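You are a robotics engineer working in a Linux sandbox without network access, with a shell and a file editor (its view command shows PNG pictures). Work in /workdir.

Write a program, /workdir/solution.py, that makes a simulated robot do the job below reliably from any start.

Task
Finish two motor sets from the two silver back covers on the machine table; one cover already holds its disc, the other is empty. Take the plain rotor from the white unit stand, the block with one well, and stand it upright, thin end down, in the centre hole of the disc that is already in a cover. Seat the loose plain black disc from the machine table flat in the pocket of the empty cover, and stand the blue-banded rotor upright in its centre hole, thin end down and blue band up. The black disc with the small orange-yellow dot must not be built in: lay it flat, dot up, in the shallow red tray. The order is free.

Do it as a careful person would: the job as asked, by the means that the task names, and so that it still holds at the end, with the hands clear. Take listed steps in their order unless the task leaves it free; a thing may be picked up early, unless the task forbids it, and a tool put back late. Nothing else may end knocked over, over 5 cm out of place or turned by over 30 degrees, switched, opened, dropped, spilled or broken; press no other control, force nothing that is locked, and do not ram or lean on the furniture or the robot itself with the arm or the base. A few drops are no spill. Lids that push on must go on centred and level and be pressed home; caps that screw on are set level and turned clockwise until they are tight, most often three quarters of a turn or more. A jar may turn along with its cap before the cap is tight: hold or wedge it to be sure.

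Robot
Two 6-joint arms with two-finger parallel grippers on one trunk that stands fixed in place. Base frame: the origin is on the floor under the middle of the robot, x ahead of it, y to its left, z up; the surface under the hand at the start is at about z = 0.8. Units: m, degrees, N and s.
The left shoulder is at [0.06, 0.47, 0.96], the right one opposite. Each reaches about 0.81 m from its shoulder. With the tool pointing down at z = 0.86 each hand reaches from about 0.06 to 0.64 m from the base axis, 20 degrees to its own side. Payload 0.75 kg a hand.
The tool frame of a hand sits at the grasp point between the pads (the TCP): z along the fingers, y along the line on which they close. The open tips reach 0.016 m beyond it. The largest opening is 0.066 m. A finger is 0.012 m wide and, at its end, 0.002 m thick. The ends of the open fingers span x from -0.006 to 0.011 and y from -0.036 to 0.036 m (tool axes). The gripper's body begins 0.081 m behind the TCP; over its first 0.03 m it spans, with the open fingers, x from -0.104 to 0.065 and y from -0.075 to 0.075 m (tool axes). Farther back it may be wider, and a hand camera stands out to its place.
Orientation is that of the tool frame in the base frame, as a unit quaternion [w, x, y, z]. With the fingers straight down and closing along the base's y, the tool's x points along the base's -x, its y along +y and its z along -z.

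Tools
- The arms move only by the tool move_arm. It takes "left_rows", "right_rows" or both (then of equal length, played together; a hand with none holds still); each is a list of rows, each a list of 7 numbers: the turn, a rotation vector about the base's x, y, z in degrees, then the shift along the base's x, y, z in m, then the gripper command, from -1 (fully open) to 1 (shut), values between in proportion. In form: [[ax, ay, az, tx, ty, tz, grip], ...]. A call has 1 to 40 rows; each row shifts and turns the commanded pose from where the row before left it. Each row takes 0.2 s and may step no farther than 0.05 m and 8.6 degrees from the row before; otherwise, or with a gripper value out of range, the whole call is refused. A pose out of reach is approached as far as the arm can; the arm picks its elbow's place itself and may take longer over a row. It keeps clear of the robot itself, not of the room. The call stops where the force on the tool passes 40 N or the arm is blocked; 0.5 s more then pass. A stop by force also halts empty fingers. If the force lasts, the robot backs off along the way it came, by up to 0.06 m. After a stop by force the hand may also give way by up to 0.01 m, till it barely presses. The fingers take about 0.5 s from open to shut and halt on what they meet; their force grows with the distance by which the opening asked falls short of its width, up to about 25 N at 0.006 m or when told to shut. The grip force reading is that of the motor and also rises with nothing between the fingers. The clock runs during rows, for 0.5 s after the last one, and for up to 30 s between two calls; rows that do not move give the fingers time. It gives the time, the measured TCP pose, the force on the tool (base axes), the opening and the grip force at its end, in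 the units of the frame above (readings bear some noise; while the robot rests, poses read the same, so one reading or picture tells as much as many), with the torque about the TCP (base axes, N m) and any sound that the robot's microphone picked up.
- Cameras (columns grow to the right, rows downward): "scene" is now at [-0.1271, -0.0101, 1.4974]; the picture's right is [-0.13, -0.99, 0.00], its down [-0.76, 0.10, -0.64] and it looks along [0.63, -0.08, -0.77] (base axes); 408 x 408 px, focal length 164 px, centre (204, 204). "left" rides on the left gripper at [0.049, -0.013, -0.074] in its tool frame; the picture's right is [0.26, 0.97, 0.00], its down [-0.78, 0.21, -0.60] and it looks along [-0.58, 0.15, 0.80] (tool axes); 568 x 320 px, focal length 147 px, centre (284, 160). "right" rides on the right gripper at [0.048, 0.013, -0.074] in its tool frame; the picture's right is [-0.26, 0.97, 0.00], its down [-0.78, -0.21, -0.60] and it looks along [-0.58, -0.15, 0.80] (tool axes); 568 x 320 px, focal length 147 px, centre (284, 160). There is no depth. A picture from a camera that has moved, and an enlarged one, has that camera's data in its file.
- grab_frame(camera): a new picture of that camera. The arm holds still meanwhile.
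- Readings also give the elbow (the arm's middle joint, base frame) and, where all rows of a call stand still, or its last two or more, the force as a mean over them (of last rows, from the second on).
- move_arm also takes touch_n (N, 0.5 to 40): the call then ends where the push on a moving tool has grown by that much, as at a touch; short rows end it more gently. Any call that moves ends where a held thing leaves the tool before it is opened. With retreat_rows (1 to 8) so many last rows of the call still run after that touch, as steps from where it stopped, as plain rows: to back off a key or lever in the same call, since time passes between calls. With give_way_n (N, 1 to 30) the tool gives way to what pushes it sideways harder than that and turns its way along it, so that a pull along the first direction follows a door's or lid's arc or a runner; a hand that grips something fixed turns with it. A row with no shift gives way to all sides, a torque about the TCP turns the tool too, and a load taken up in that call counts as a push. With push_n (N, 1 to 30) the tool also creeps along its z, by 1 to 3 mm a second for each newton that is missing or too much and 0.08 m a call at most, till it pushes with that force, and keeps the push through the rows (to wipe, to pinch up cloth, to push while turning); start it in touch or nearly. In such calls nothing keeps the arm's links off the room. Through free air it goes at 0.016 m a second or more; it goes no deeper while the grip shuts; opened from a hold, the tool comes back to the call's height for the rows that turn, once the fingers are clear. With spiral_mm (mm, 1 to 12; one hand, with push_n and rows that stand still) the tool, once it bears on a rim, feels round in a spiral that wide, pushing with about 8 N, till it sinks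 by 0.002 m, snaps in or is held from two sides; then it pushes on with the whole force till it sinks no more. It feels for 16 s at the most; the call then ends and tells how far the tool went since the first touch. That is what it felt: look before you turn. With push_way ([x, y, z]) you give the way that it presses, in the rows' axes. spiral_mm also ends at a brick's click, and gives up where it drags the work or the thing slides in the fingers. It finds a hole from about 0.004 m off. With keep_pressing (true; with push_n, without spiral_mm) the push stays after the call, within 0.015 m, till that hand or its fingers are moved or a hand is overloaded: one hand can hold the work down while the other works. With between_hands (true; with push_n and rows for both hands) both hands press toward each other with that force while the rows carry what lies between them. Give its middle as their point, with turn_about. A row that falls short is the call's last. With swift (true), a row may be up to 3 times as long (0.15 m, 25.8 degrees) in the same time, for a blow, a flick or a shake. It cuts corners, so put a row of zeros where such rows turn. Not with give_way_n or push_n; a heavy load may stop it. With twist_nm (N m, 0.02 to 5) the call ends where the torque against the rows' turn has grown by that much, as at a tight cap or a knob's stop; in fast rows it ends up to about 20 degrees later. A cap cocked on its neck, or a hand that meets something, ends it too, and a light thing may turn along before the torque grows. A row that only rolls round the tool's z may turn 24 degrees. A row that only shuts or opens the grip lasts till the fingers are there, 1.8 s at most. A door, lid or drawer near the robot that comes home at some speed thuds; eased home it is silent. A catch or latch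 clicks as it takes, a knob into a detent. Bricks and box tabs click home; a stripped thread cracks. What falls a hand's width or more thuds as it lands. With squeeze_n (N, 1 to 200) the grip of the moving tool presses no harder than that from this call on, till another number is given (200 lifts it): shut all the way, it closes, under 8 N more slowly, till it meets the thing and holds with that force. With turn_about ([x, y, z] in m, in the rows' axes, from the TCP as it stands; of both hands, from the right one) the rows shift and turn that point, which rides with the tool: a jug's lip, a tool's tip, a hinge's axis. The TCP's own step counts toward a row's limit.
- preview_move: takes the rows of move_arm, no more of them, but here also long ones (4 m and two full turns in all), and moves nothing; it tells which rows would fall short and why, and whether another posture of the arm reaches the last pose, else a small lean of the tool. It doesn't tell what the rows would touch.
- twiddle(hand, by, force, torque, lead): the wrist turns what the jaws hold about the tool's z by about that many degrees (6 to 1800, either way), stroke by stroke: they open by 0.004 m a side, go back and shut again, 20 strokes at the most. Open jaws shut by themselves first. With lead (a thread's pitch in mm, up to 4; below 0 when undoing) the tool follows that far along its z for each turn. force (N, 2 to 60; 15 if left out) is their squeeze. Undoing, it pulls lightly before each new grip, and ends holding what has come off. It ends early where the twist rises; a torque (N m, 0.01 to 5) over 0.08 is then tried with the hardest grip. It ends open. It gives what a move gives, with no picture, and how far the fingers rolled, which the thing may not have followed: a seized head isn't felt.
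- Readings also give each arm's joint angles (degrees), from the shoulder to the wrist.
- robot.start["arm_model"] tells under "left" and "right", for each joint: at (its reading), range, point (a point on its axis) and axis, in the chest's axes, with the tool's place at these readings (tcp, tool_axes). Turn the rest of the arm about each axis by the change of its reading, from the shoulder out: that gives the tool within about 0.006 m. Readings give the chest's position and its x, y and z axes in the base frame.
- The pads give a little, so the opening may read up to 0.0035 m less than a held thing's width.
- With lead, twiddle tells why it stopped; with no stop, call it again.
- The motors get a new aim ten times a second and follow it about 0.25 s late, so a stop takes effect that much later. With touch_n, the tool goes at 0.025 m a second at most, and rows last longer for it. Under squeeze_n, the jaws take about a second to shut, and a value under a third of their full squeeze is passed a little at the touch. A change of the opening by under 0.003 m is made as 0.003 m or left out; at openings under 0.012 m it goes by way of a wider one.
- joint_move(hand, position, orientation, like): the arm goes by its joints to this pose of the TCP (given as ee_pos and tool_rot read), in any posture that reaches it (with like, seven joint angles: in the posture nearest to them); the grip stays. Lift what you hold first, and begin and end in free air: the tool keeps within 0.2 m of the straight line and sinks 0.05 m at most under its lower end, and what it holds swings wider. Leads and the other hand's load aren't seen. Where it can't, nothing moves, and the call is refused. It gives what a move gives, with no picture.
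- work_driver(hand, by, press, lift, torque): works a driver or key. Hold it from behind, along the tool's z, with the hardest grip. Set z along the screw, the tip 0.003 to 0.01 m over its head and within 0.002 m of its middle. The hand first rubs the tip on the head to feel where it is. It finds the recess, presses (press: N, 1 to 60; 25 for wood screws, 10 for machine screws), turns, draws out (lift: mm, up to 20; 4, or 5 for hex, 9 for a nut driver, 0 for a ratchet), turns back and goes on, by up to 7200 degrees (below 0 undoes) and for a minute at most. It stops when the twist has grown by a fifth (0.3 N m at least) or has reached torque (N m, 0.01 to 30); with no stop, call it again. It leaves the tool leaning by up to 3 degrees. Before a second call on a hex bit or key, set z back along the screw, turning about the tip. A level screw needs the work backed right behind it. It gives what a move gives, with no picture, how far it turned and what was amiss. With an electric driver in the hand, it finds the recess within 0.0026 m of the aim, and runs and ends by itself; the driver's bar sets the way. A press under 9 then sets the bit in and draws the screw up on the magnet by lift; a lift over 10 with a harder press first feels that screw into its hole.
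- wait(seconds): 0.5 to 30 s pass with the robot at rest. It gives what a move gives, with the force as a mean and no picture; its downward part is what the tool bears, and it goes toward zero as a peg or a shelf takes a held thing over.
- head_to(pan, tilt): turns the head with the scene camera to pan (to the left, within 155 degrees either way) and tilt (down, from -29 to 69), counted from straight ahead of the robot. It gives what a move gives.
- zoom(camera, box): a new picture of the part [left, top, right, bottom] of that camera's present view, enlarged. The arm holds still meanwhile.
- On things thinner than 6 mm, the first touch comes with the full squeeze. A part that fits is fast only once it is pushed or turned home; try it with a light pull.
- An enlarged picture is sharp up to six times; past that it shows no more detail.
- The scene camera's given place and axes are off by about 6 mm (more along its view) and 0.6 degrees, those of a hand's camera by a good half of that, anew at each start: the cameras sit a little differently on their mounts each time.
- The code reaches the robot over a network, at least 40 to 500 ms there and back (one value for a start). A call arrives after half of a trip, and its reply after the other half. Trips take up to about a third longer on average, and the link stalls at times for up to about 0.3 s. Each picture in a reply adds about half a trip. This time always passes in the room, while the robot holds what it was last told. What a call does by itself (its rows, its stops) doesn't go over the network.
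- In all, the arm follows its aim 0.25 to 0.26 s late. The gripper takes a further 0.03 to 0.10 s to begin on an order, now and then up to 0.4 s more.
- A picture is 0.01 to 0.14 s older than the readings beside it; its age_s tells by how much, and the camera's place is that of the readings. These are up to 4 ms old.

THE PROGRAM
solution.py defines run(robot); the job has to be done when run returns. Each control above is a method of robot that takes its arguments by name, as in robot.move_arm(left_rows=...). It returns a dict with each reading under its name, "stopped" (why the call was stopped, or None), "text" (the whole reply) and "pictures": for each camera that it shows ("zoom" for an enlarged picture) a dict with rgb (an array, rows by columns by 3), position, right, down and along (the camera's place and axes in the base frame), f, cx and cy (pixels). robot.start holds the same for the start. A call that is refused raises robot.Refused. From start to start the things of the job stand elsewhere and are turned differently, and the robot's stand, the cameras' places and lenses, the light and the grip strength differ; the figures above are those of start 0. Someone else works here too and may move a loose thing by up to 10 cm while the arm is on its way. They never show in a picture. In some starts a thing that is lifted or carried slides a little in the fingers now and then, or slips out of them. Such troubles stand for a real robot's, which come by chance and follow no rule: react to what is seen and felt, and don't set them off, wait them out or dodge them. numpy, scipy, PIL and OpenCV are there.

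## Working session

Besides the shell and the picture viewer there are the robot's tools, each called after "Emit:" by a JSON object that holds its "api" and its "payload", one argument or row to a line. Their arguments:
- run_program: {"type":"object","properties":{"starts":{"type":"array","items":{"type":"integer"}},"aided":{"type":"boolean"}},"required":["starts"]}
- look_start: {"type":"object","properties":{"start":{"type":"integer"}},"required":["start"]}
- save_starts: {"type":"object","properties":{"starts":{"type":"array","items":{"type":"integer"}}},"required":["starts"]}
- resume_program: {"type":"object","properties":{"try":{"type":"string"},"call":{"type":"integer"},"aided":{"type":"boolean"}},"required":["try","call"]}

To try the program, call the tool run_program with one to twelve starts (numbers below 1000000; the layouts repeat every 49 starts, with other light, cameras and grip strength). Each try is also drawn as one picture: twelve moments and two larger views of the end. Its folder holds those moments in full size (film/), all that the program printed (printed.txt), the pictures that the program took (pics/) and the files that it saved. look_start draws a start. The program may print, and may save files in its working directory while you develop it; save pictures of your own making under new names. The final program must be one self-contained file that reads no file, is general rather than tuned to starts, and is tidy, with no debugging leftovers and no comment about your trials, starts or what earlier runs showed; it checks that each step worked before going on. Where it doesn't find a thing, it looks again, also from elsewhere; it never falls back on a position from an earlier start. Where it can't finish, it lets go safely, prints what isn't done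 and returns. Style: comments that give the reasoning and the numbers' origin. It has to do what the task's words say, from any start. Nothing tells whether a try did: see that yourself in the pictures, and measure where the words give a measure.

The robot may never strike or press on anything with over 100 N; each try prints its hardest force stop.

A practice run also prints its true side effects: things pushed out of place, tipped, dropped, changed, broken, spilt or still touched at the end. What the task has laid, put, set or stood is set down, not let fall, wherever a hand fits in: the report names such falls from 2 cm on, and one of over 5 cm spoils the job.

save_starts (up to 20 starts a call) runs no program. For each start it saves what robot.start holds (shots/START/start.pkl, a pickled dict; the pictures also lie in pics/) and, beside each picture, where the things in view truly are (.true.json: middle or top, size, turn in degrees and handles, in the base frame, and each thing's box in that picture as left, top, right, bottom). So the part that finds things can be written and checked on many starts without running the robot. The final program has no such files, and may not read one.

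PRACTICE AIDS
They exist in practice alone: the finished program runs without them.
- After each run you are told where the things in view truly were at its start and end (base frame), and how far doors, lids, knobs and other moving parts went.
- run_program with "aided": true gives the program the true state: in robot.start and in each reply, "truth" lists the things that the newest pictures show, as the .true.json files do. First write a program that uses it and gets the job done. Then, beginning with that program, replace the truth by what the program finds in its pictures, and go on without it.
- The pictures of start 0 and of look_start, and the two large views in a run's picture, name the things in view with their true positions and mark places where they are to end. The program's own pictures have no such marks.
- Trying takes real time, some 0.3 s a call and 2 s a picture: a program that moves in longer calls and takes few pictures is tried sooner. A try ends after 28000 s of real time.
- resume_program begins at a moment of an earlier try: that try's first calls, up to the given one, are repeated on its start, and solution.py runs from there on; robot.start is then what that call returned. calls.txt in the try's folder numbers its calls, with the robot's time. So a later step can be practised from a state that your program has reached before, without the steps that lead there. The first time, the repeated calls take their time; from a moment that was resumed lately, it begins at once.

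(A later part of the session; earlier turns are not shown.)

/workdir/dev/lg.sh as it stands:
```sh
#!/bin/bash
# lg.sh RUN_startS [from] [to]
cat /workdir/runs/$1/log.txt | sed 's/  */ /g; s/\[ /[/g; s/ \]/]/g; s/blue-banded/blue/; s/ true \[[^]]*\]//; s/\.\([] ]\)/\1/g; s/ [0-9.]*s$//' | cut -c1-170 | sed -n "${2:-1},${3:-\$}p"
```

View /workdir/runs/063_start224/film.png

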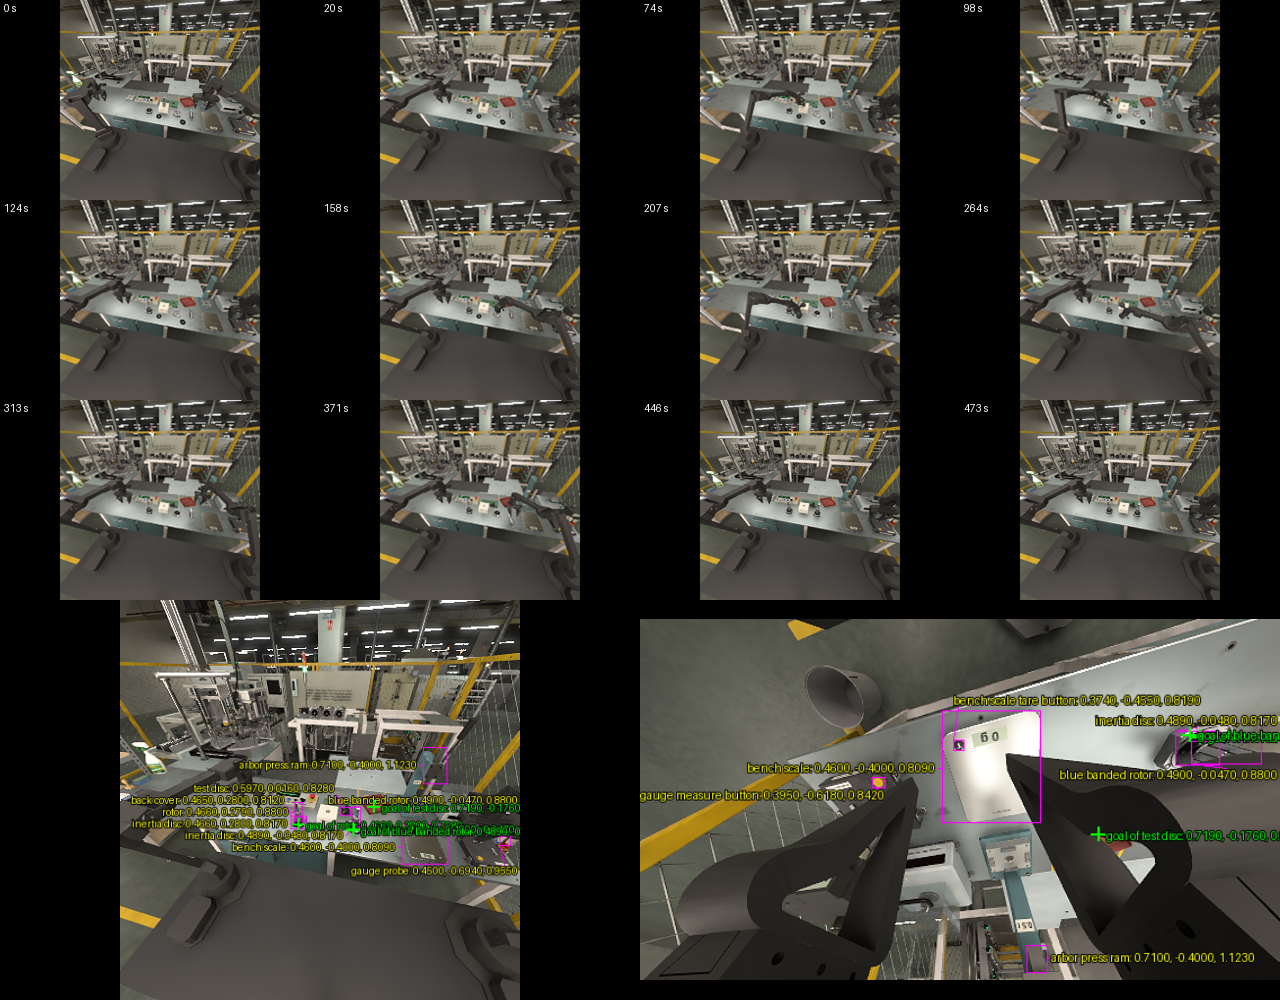

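```bash
cd /workdir/dev; wc -l parts/*.py; ./lg.sh 063_start224 | tail -80
```

```text
   200 parts/10_geometry.py
   135 parts/20_pictures.py
   327 parts/30_shapes.py
   157 parts/40_belief.py
   257 parts/50_arm.py
   500 parts/60_world.py
   365 parts/70_plans.py
   465 parts/80_job.py
  2406 total
 401.7 c189 v106 right plain rotor FAIL f881 sup 0.46 n 22 sur 1.3 err [3.6 0.9 0.4] tilt 0.3/0
 407.8 c190 line miss [0.8 -0 -0.3 -0.2 -0.2] F [1 2 -10] over 0.8
 407.8 c191 v107 right blue rotor HELD ok f149 sup 0.68 n 96 sur 0.2 err [5 -0.7 0.3] tilt 0.4/1
 407.8 c192 v108 right empty cover ok f427 sup 0.89 n 31 sur 1.0 err [4.8 -1.6 -0.1] tilt 0.1/0
 407.8 c192 v109 right plain disc ok f427 sup 1.00 n 23 sur 1.2 err [5.2 -1.6 0.2] tilt 0.1/0
 407.8 c193 v110 scene empty cover ok f950 sup 0.86 n 43 sur 2.0 err [5.3 -0.3 -0.2] tilt 0.1/0
 407.8 c193 v111 scene plain disc ok f950 sup 0.84 n 26 sur 1.2 err [5.4 -0.2 0.2] tilt 0.1/0
 407.8 c193 v112 scene blue rotor HELD ok f950 sup 0.81 n 101 sur 0.7 err [5.3 0.7 0] tilt 0.8/1
 412.0 c194 edge miss [1.1 0.4 2.3 0.4 -0.5] F [6 4 -10]
 413.8 c195 edge miss [-0.5 0.3 -1 0.4 0.3] F [2 2 -11]
 415.5 c196 dip miss [-0.4 -0.5 2.2 0 0.5] F [2 1 -8]
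 417.3 c197 dip miss [-1.2 -1.5 -0.9 -0.2 0.8] F [-2 0 -11]
 419.1 c198 edge miss [0.2 0.6 0.2 0.3 0.5] F [7 4 -10]
 420.8 c199 edge miss [0.5 -0.1 -0.3 0.1 0] F [5 3 -11]
 422.6 c200 dip miss [-0.3 -0.1 1.4 -0.2 0.5] F [8 5 -10]
 425.2 c201 line miss [0.1 0 3.8 0.1 -0.3] F [-2 -1 -8] over 0.8
 427.0 c202 jaws 54 -> 54.0
 430.7 c203 line miss [-2.2 -1.3 -1.5 -0.3 -0.2] F [-5 -1 -2] over -3.6
 430.7 c204 v113 right empty cover ok f199 sup 0.83 n 40 sur 0.7 err [5.2 0.3 -0.2] tilt 0.1/0
 430.7 c204 v114 right plain disc FAIL f199 None err [6.4 2.2 0.2] tilt 0.1/0
 430.7 c204 v115 right blue rotor ok f199 sup 0.67 n 108 sur 2.1 err [4.8 -0 0.3] tilt 0.1/0
 430.7 c205 v116 right blue rotor ok f288 sup 0.67 n 108 sur 1.5 err [5 -0 0.3] tilt 0.2/0
 430.7 c205 PRINT no fingertip gets there
 439.0 c206 travel right to [330 -440 1040] miss [0.9 0.5 1.7 0 -0 0.1] q [6.2 -16 110.2 0.4 87.2 9.6] zero [0.2 -0.2 0.4 -0.4 -1.6 -3.3]
 439.0 c206 fingers right True [0.3 0.6 5 -0 0.1 -0]
 439.0 c206 fingers left True [-1.4 2.7 -4.7 -0 -0.1 -0.1]
 439.0 c215 v117 scene stand ok f950 sup 0.92 n 88 sur 0.6 err [4.7 0.7 0.1] tilt 0.2/0
 439.0 c215 v118 scene tray ok f950 sup 1.00 n 78 sur 1.1 err [5.7 1.4 -0.1] tilt 0.2/0
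 439.0 c215 v119 scene filled cover ok f950 sup 0.93 n 55 sur 0.2 err [4.2 0.8 -0.1] tilt 0.0/0
 439.0 c215 v120 scene empty cover ok f950 sup 0.86 n 51 sur 1.3 err [5.7 0.5 -0.2] tilt 0.1/0
 439.0 c215 v121 scene dotted disc ok f950 sup 0.88 n 91 sur 1.0 err [26.6 1.3 -22] tilt 0.3/0
 439.0 c215 v122 scene blue rotor ok f950 sup 0.77 n 104 sur 0.4 err [5.1 0.3 0.3] tilt 0.1/0
 439.0 c215 v123 scene plain rotor ok f950 sup 0.82 n 88 sur 0.7 err [3.3 0.7 0.3] tilt 0.3/0
 439.0 c215 STOCK done [1, 1, 0, 1]
 439.0 c215 PRINT no fingertip gets there
 439.0 c215 fingers right True [0.3 0.6 5 -0 0.1 -0]
 439.0 c215 fingers left True [-1.4 2.7 -4.7 -0 -0.1 -0.1]
 439.0 c224 v124 scene stand ok f950 sup 0.94 n 90 sur 0.6 err [4.7 0.8 0.1] tilt 0.1/0
 439.0 c224 v125 scene tray ok f950 sup 1.00 n 78 sur 1.1 err [5.5 1.4 -0.1] tilt 0.2/0
 439.0 c224 v126 scene filled cover ok f950 sup 0.93 n 55 sur 0.2 err [4.1 0.7 -0.1] tilt 0.0/0
 439.0 c224 v127 scene empty cover ok f950 sup 0.86 n 51 sur 0.3 err [5.7 0.5 -0.2] tilt 0.1/0
 439.0 c224 v128 scene dotted disc ok f950 sup 0.88 n 92 sur 0.9 err [26.4 1.3 -21.9] tilt 0.4/0
 439.0 c224 v129 scene blue rotor ok f950 sup 0.78 n 105 sur 0.4 err [5.1 0.3 0.2] tilt 0.2/0
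 439.0 c224 v130 scene plain rotor ok f950 sup 0.82 n 88 sur 0.7 err [3.3 0.7 0.3] tilt 0.3/0
 439.0 c224 STOCK done [1, 1, 0, 1]
 439.0 c224 PRINT no fingertip gets there
 439.0 c224 fingers right True [0.3 0.6 5 -0 0.1 -0]
 439.0 c224 fingers left True [-1.4 2.7 -4.7 -0 -0.1 -0.1]
 439.0 c233 v131 scene stand ok f950 sup 0.91 n 87 sur 0.5 err [4.7 0.7 0.1] tilt 0.1/0
 439.0 c233 v132 scene tray ok f950 sup 1.00 n 78 sur 1.2 err [5.3 1.5 -0.1] tilt 0.3/0
 439.0 c233 v133 scene filled cover ok f950 sup 0.93 n 55 sur 0.2 err [4.1 0.6 -0.1] tilt 0.0/0
 439.0 c233 v134 scene empty cover ok f950 sup 0.81 n 48 sur 0.3 err [5.5 0.5 -0.2] tilt 0.1/0
 439.0 c233 v135 scene dotted disc ok f950 sup 0.88 n 92 sur 0.8 err [26.3 1.3 -21.8] tilt 0.5/0
 439.0 c233 v136 scene blue rotor ok f950 sup 0.78 n 105 sur 0.4 err [5 0.3 0.2] tilt 0.2/0
 439.0 c233 v137 scene plain rotor ok f950 sup 0.82 n 88 sur 0.5 err [3.2 0.6 0.3] tilt 0.3/0
 439.0 c233 STOCK done [1, 1, 0, 1]
 439.0 c233 PRINT no fingertip gets there
 439.0 c233 fingers right True [0.3 0.6 5 -0 0.1 -0]
 439.0 c233 fingers left True [-1.4 2.7 -4.7 -0 -0.1 -0.1]
 439.0 c242 v138 scene stand ok f950 sup 0.92 n 88 sur 0.5 err [4.6 0.7 0] tilt 0.1/0
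 439.0 c242 v139 scene tray ok f950 sup 1.00 n 78 sur 1.1 err [5.2 1.5 -0.1] tilt 0.3/0
 439.0 c242 v140 scene filled cover ok f950 sup 0.93 n 55 sur 0.2 err [4 0.7 -0.1] tilt 0.1/0
 439.0 c242 v141 scene empty cover ok f950 sup 0.88 n 52 sur 0.4 err [5.5 0.6 -0.2] tilt 0.1/0
 439.0 c242 v142 scene dotted disc ok f950 sup 0.88 n 92 sur 0.8 err [26.1 1.3 -21.8] tilt 0.5/0
 439.0 c242 v143 scene blue rotor ok f950 sup 0.79 n 106 sur 0.4 err [5 0.4 0.2] tilt 0.2/0
 439.0 c242 v144 scene plain rotor ok f950 sup 0.80 n 86 sur 0.6 err [3.2 0.6 0.3] tilt 0.2/0
 439.0 c242 STOCK done [1, 1, 0, 1]
 439.0 c242 PRINT no fingertip gets there
 439.0 c242 fingers right True [0.3 0.6 5 -0 0.1 -0]
 439.0 c242 fingers left True [-1.4 2.7 -4.7 -0 -0.1 -0.1]
 439.0 c251 v145 scene stand ok f950 sup 0.91 n 87 sur 0.6 err [4.6 0.8 0] tilt 0.1/0
 439.0 c251 v146 scene tray ok f950 sup 1.00 n 78 sur 1.2 err [5.1 1.5 -0.1] tilt 0.3/0
 439.0 c251 v147 scene filled cover ok f950 sup 0.92 n 54 sur 0.1 err [4 0.6 -0.1] tilt 0.1/0
 439.0 c251 v148 scene empty cover ok f950 sup 0.83 n 49 sur 0.3 err [5.5 0.5 -0.2] tilt 0.1/0
 439.0 c251 v149 scene dotted disc ok f950 sup 0.88 n 91 sur 0.7 err [26 1.4 -21.7] tilt 0.6/0
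 439.0 c251 v150 scene blue rotor ok f950 sup 0.79 n 106 sur 0.4 err [5 0.4 0.2] tilt 0.2/0
 439.0 c251 v151 scene plain rotor ok f950 sup 0.79 n 85 sur 0.6 err [3.2 0.6 0.3] tilt 0.2/0
 439.0 c251 STOCK done [1, 1, 0, 1]
 439.0 c251 PRINT Not done: the dotted disc is not seen in place in the tray.
 439.0 c251 END real 692 cpu 69
```

```bash
cd /workdir/dev; cat parts/70_plans.py
```

```text
# ---------------------------------------------------------------- choosing grips and ways

HEADINGS = [rot(angle * DEG * UP) for angle in range(0, 360, 15)]
ROLLS = [rot(angle * DEG * UP) for angle in (0, -12, 12)]   # round a lying rotor, till a fingertip meets the table
RIM_BELOW_TIPS = 2.5 * MM   # a gripped disc stands out this far below the fingertips


def width_of(thing, grip):
    """What the jaws close on: a disc, or that step of a rotor which lies between the pads."""
    step = np.searchsorted(Rotor.cylinders[:-1, 1], apply(grip, Gripper.PAD)[2])
    return 2 * (Disc.RADIUS if is_disc(thing) else Rotor.cylinders[step, 2])


def opening_for(width):
    """7 mm a side, which fits between neighbours; a disc needs all the opening there is."""
    return min(width + 14 * MM, 66 * MM)


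def rotor_grip(height, lean):
    """The tool in a rotor's frame, with the pads at this height of its axis."""
    axes = attitude(0, lean * DEG)
    return frame(height * UP - axes @ Gripper.PAD, axes)


def grips_of(thing):
    """Tool poses in a thing's frame, the jaws along its y, each with a penalty in mm of room."""
    if is_disc(thing):
        grips = []
        for lean in (5, 15, 25, 35, 45):    # leaning reaches farther, but holds less of the rim
            axes = attitude(0, lean * DEG)
            lowest = axes @ [Gripper.TIP_X[1], 0, Gripper.TIP]
            contact = axes @ [(1.2 + lean / 15) * MM, 0, Gripper.TIP]
            place = -contact[0], 0, RIM_BELOW_TIPS - Disc.THICKNESS - lowest[2]
            grips.append((frame(place, axes), 0.15 * abs(lean - 12)))
        return grips
    # A rotor is held at its centre of mass, 5 mm up the body. At about 50 degrees of lean the
    # camera sees the foot and the hole, and the hand's body clears the rotor's top.
    return [(rotor_grip(5 * MM, lean), 0.1 * abs(lean - 48) + 0.25 * max(0, lean - 55))
            for lean in (40, 45, 50, 55, 60, 65, 75, 90, 110)]


def way_out(thing, pose, tool):
    """The shift that takes the open fingers just clear of a thing."""
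    if is_disc(thing):
        return 15 * MM * pose[:3, 2]
    return 42 * MM * UP if is_lying(thing, pose) else -52 * MM * tool[:3, 2]


class Berth:
    """Where a thing is to be set down: poses whose places count from an anchor, if there is one."""

    def __init__(self, anchor, poses, touching=(), rise=35 * MM):
        self.anchor, self.poses, self.touching, self.rise = anchor, poses, touching, rise

    def pose(self, choice, height=0.0):
        return shifted(choice, (self.anchor.place if self.anchor else 0) + height * UP)


class Planner:
    """Picks hands, grips and ways by the room that they leave."""

    AMPLE, LEAST = 15 * MM, -2 * MM     # a neighbour that is nudged by 2 mm comes to no harm
    POOR, DETOUR = -3, 5                # a merit at which a detour is weighed, and what that costs
    MEETING = 0.48, 0.0, 1.1            # between the shoulders, so high that level hands clear a rotor

    def __init__(self, world):
        self.world, self.tried = world, collections.Counter()

    def room(self, arm, joints, opening, load=None, touching=(), floor=0.0):
        """The least gap between the arm and the things. load is (thing, its pose in the tool).

        Fingers and load may touch the things named. Unknown things on the table (racks, a scale)
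        are flat, so a floor above the table keeps the arm off them.
        """
        tool, (_, axis_points, _) = arm.tool_at(joints), arm.chain.forward(joints)
        shares = np.linspace(0, 1, 7)[:, None]
        links = np.vstack([axis_points[2] + shares * (axis_points[4] - axis_points[2]),
                           apply(tool, np.outer([-0.15, -0.18], UP))])
        body = np.vstack([np.c_[apply(tool, Gripper.BODY[:, :3]), Gripper.BODY[:, 3]],
                          np.c_[links, np.full(len(links), 42 * MM)]])
        hand = Gripper.fingers(opening)
        if load:
            hand = np.vstack([hand, apply(load[1], load[0].shape.surface())])
        hand = apply(tool, hand)
        gaps = [(body[:, 2] - body[:, 3]).min() - TABLE_Z - 22 * MM, hand[:, 2].min() - floor]
        for thing in self.world.things:
            pose = thing.pose if thing.is_known else thing.last_pose
            if pose is None or (load and thing is load[0]):
                continue
            into = inverse(pose)
            gaps.append((thing.shape.gap(apply(into, body[:, :3])) - body[:, 3]).min())
            if thing not in touching and np.linalg.norm((pose - tool)[:3, 3]) < 0.3:
                gaps.append(thing.shape.gap(apply(into, hand)).min())
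        return min(gaps)

    @staticmethod
    def strain(joints, tool):
        """What counts against a posture (in mm of room): a straight wrist, a straight elbow (its
        friction then reads as a force that stops the arm), long rolls, and a hand that points
        back from beyond the parts, where the machine's controls are."""
        _, _, elbow, roll, bend, spin = np.abs(joints) / DEG
        return (9 * max(0, 2 - elbow / 24) + 8 * max(0, 1.8 - bend / 20) + roll / 35 + spin / 60
                + 10 * max(0, -tool[0, 2]))

    def blindness(self, arm, joints, tool):
        """The same for a rotor's insertion, which the head has to see from the side and past the forearm."""
        head, points = self.world.eyes[None].pose[:3, 3], arm.chain.forward(joints)[1]
        sight = unit(tool[:3, 3] - head)
        sideways = abs(np.sin(bearing(sight) - bearing(tool[:3, 0])))
        past = np.linalg.norm(np.cross(np.linspace(points[2], points[4], 7) - head, sight), axis=1).min()
        return 15 * max(0, 0.8 - sideways) + 6 * max(0, 1 - past / 0.15)

    def slides(self, arm, thing, pose, grip, way):
        """The shifts along a way over the table to which a lying rotor can be drawn, each with the joints."""
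        for shift in np.outer(np.arange(0, 0.17, 0.015), way):
            joints = arm.joints_for(shifted(pose @ grip, shift), 10 * DEG)
            if joints is None:
                return
            room = self.room(arm, joints, width_of(thing, grip), (thing, inverse(grip)))
            if not shift.any():
                least = min(4 * MM, room - 2 * MM)      # it may lie against something already
            elif room < least or shift[0] < min(0, self.world.front + 60 * MM - pose[0, 3]):
                return
            yield shift, joints

    def way_in(self, arm, thing, pose, grip):
        """A lying rotor that is too far out to be lifted is first drawn in over the table.

        Gives the shoulder's overload after the best such shift, and the shift.
        """
        options = []
        for angle in 0, 30, -30, 60, -60:
            for shift, joints in self.slides(arm, thing, pose, grip, -rot(angle * DEG * UP)[:, 0]):
                options.append((arm.overload(joints, thing), shift))
                if options[-1][0] < -0.5:
                    break
        return min(options, default=(np.inf, 0 * UP),
                   key=lambda option: max(option[0], -0.5) + 3 * np.abs(option[1]).sum())

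    def merit(self, arm, thing, pose, grip, rise, touching, taking):
        """Room at a grip on a thing in this pose (mm), less the strain of the posture."""
        tool = pose @ grip
        out = way_out(thing, pose, tool)
        postures = [arm.joints_for(shifted(tool, shift)) for shift in (0, out, rise * UP)]
        if any(joints is None for joints in postures):
            return -np.inf
        load, opening = None if taking else (thing, inverse(grip)), opening_for(width_of(thing, grip))
        room = self.room(arm, postures[0], opening, load, (thing, *touching))
        if taking:
            room = min(room, thing.clearance(apply(tool, Gripper.tips(opening))))
        if room < self.LEAST:
            return -np.inf
        overload, strain = arm.overload(postures[0], thing), max(self.strain(joints, tool) for joints in postures)
        if is_lying(thing, pose):
            if taking and overload > -0.5:
                overload, shift = self.way_in(arm, thing, pose, grip)
                strain += 20 * np.linalg.norm(shift) + 15 * max(0, overload - 0.3)
        elif overload > -0.3:       # to swing round the thing the hand must be aslant
            aslant = np.cross(unit((tool[:3, 3] - arm.chain.shoulder) * [1, 1, 0]), tool[:3, 2])[2]
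            strain += 30 * max(0, 0.4 - abs(aslant))
        if not (taking or is_disc(thing) or is_lying(thing, pose)):
            strain += self.blindness(arm, postures[0], tool)
        return min(room, self.AMPLE) / MM - strain - 3 * max(0, overload + 0.5) - 6 * max(0, overload - 1.5)

    def best_stance(self, arm, thing, pose, grip, onward=None):
        """The turn about the thing's own axis from which it is best taken: (merit, turn).

        Of near equals, that one wins from which the load swings least on its way to the onward joints.
        """
        options = []
        for turn, penalty in zip(ROLLS, (0, 4, 4)) if is_lying(thing, pose) else zip(HEADINGS, itertools.repeat(0)):
            stance = frame(axes=turn)
            merit = self.merit(arm, thing, pose @ stance, grip, 45 * MM, (), True) - penalty
            if onward is not None and merit > -np.inf:
                merit -= np.abs(arm.joints_for(pose @ stance @ grip) - onward).max() / (100 * DEG)
            options.append((merit, stance))
        return max(options, key=lambda option: option[0])

    def best_choice(self, arm, thing, grip, berth):
        """The pose of a berth that is best reached with a grip: (merit, pose)."""
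        return max(((self.merit(arm, thing, berth.pose(choice), grip, berth.rise, berth.touching, False), choice)
                    for choice in berth.poses), key=lambda option: option[0], default=(-np.inf, None))

    def plan(self, thing, berth):
        """The best (arm, grip, stance) to take a thing with, and a spare berth if it is better
        laid there first and taken anew. None if no hand can take it.

        The harder end of a way counts most, and a grip that has failed before counts less.
        """
        grips = grips_of(thing)
        hands = [(arm, number) for arm in self.world.arms for number in range(len(grips))]

        def best_hand(takings, settings):
            return max(((0.7 * min(takings[hand], settings[hand]) + 0.15 * (takings[hand] + settings[hand])
                         - grips[hand[1]][1] - 2 * self.tried[thing, hand], hand) for hand in hands),
                       key=lambda option: option[0])

        def takings_at(pose, which=hands):
            return {hand: self.best_stance(hand[0], thing, pose, grips[hand[1]][0])[0] if hand in which else -np.inf
                    for hand in hands}

        def settings_at(place, which=hands):
            return {hand: self.best_choice(hand[0], thing, grips[hand[1]][0], place)[0] if hand in which else -np.inf
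                    for hand in hands}

        takings, settings = takings_at(thing.pose), settings_at(berth)
        (merit, hand), spare = best_hand(takings, settings), None
        if merit < self.POOR:
            can_take, can_set = ([hand for hand in hands if merits[hand] > -np.inf] for merits in (takings, settings))
            for place in self.spare_berths(thing):
                first, first_hand = best_hand(takings, settings_at(place, can_take))
                if first - self.DETOUR > merit:
                    second = best_hand(takings_at(place.poses[0], can_set), settings)[0]
                    if min(first, second) - self.DETOUR > merit:
                        merit, hand, spare = min(first, second) - self.DETOUR, first_hand, place
        if merit == -np.inf:
            return None
        self.tried[thing, hand] += 1
        arm, grip, berth = hand[0], grips[hand[1]][0], spare or berth
        onward = arm.joints_for(berth.pose(self.best_choice(arm, thing, grip, berth)[1]) @ grip)
        return (arm, grip, self.best_stance(arm, thing, thing.pose, grip, onward)[1]), spare

    def freedom(self, thing, shift):
        """What a shift over the table is worth, in mm like a merit: finger room, and nearness."""
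        middle = apply(thing.pose, np.outer([0] if is_disc(thing) else [-30 * MM, 0, 30 * MM], UP)) + shift
        room = min(self.world.room_round(thing, middle), thing.clearance(middle), 65 * MM)
        return (room - 0.3 * max(0, middle[:, 0].mean() - self.world.front - 0.2) - 0.05 * np.linalg.norm(shift)) / MM

    def hooking(self, disc):
        """For a disc that cannot be gripped: the shift that frees it best, which may be none."""
        rim, shifts = apply(disc.pose, Disc.surface()), [0 * UP]
        least = min(4 * MM, self.world.room_round(disc, rim) - 2 * MM)

        def is_open(shift):
            return self.world.room_round(disc, rim + shift) > least and (rim + shift)[:, 0].min() > self.world.front

        for way in circle(16):
            shifts += itertools.takewhile(is_open, np.outer(np.arange(0.015, 0.1, 0.015), way))
        return max(shifts, key=functools.partial(self.freedom, disc))

    def towing(self, rotor):
        """For a lying rotor whose middle cannot be had: the (arm, grip, stance) to take it by a
        shaft, and the shift that frees it best. None if there is no such way."""
        pose, options = rotor.pose, []

        @functools.cache
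        def worth(*shift):      # sideways it would twist in the jaws
            return self.freedom(rotor, shift) - 0.1 * np.linalg.norm(np.cross(shift, pose[:3, 2])) / MM

        for arm, height, lean in itertools.product(self.world.arms, (-57, 55, 82), (60, 90, 120)):
            grip = rotor_grip(height * MM, lean)
            merit, stance = self.best_stance(arm, rotor, pose, grip)
            for way in circle(12) if merit > -np.inf else ():
                options += [(worth(*shift) + 0.5 * merit, ((arm, grip, stance), shift))
                            for shift, _ in self.slides(arm, rotor, pose @ stance, grip, way) if shift.any()]
        return max(options, key=lambda option: option[0], default=(0, None))[1]

    def meeting(self, giver, taker):
        """How one hand best holds a disc on edge for the other, their jaws crossed: its pose, and
        the taker's grip and stance on its underside."""
        disc, grip, options = giver.held, grips_of(giver.held)[2][0], []
        on_edge = rot([-np.sign(giver.chain.shoulder[1]) * np.pi / 2, 0, 0])
        for turn, across in itertools.product(HEADINGS, HEADINGS[6::12]):
            pose, stance = frame(self.MEETING, on_edge @ turn), frame(axes=across)
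            giving = self.merit(giver, disc, pose, inverse(disc.local), 0, (), False)
            taking = self.merit(taker, disc, pose @ Disc.underside @ stance, grip, 0, (), True)
            options.append((min(giving, taking), pose, stance))
        merit, pose, stance = max(options, key=lambda option: option[0])
        if merit == -np.inf:
            raise Trouble("the hands cannot meet")
        return pose, grip, stance

    def pointer(self, places, touching):
        """The arm and the tool's axes with which the fingertips best reach all these places."""
        options = []
        for arm, turn, lean in itertools.product(self.world.arms, HEADINGS, (5, 20, 30, 40)):
            axes = turn @ attitude(0, lean * DEG)
            postures = [arm.joints_for(frame(place, axes) @ inverse(Gripper.POINT)) for place in places]
            if all(joints is not None for joints in postures):
                room = min(self.AMPLE, *(self.room(arm, joints, 0, touching=touching) for joints in postures))
                if room > self.LEAST:
                    options.append((room / MM - self.strain(postures[0], axes) - 0.1 * lean, (arm, axes)))
        if not options:
            raise Trouble("no fingertip gets there")
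        return max(options, key=lambda option: option[0])[1]

    def spare_berths(self, thing):
        """Free places on the near part of the table, between the arms. A disc's turn is left open."""
        world = self.world
        for place in itertools.product(world.front + np.array([0.07, 0.11]), np.arange(-0.2, 0.21, 0.08), [0]):
            poses = [frame(place, turn) @ thing.family.resting for turn in HEADINGS[::2]]
            for choices in [poses] if is_disc(thing) else [[pose] for pose in poses]:
                if (world.is_free(thing, choices[0], 15 * MM)
                        and apply(choices[0], thing.shape.surface())[:, 0].min() > world.front):
                    yield Berth(None, choices)

    def rise_to_clear(self, thing):
        """How far a held thing has to go straight up to be free of the table and its neighbours."""
        for rise in np.arange(0, 80, 5) * MM:
            if (thing.lowest + rise > TABLE_Z + 35 * MM
                    and self.world.is_free(thing, shifted(thing.pose, rise * UP), 15 * MM)):
                break
        return rise

    def free_room(self, arm, joints, floor=10 * MM):
        """The room on a way. A load stays over the table, in case it slips."""
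        if not arm.held:
            return self.room(arm, joints, arm.opening, floor=TABLE_Z + floor)
        return min(self.room(arm, joints, arm.opening, (arm.held, arm.held.local), floor=TABLE_Z + floor),
                   arm.tool_at(joints)[0, 3] - self.world.front - 10 * MM)

    def is_clear(self, arm, tool):
        joints = arm.joints_for(tool)
        return joints is not None and self.free_room(arm, joints) > 0

    def relieve(self, arm):
        """Draw a load in with wrist and elbow until the shoulder can lift it."""
        steps = np.array([(0, 0, *step, 0) for step in itertools.product((-1, 0, 1), (-4, 0, 4), (-3, 0, 3))]) * DEG
        path, least = [arm.joints], min(self.free_room(arm, arm.joints, 25 * MM), 15 * MM) - 2 * MM
        while arm.overload(path[-1]) > -0.2:
            now = arm.overload(path[-1])
            lighter = (joints for joints in sorted(path[-1] + steps, key=arm.overload)
                       if arm.overload(joints) < now - 0.01 and arm.in_range(joints, 3 * DEG))
            onward = next((joints for joints in lighter if self.free_room(arm, joints, 25 * MM) > least), None)
            if onward is None:
                break
            path.append(onward)
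        if len(path) > 1:
            arm.follow(path[1:])

    def travel(self, arm, goal):
        """Go by the joints, raising the shoulder at either end no more than the way needs.

        What slips from low down does little harm, so 10 cm of height weigh as much as 5 mm of room.
        """
        if arm.held:
            self.relieve(arm)
        start, end = arm.joints, arm.joints_for(goal, 10 * DEG)
        if end is None:
            raise Trouble(f"the {arm.side} arm does not reach")
        ends = np.array([arm.tool[:2, 3], goal[:2, 3]])
        at_ends = np.array([self.free_room(arm, start), self.free_room(arm, end)])
        raised, ways = np.outer((0, 2, 4, 6, 8, 11, 15, 22, 30), np.eye(6)[1] * DEG), []
        for corners in itertools.product(start - raised, end - raised):
            heights = [arm.tool_at(joints)[2, 3] for joints in np.linspace(*corners, 4)]
            ways.append((0.05 * (max(heights) + np.mean(heights)) / 2, corners))
        least, best = np.inf, None
        for cost, corners in sorted(ways, key=lambda way: way[0]):
            path, lack = [start], 0.0
            for a, b in itertools.pairwise([start, *corners, end]):     # rows of 4 degrees a joint, 2 at the arm's root
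                count = int(np.ceil(np.abs((b - a) / [2, 2, 2.5, 4, 4, 5]).max() / DEG))
                path += [a + (b - a) * (k + 1) / count for k in range(count)]
            for before, joints in itertools.pairwise(path):     # 25 mm to spare, or less over an end that has less
                away = np.linalg.norm(ends - arm.tool_at(joints)[:2, 3], axis=1)
                lack = max(lack, min(25 * MM, *(at_ends + 0.25 * away - 3 * MM)) - self.free_room(arm, joints),
                           0 if arm.can_go(before, joints) else 14 * MM)
                if lack > 15 * MM or cost + lack >= least:
                    break
            else:
                least, best = cost + lack, path[1:]
        if best is None:
            raise Trouble(f"the {arm.side} arm has no clear way")
        arm.follow(best)
```

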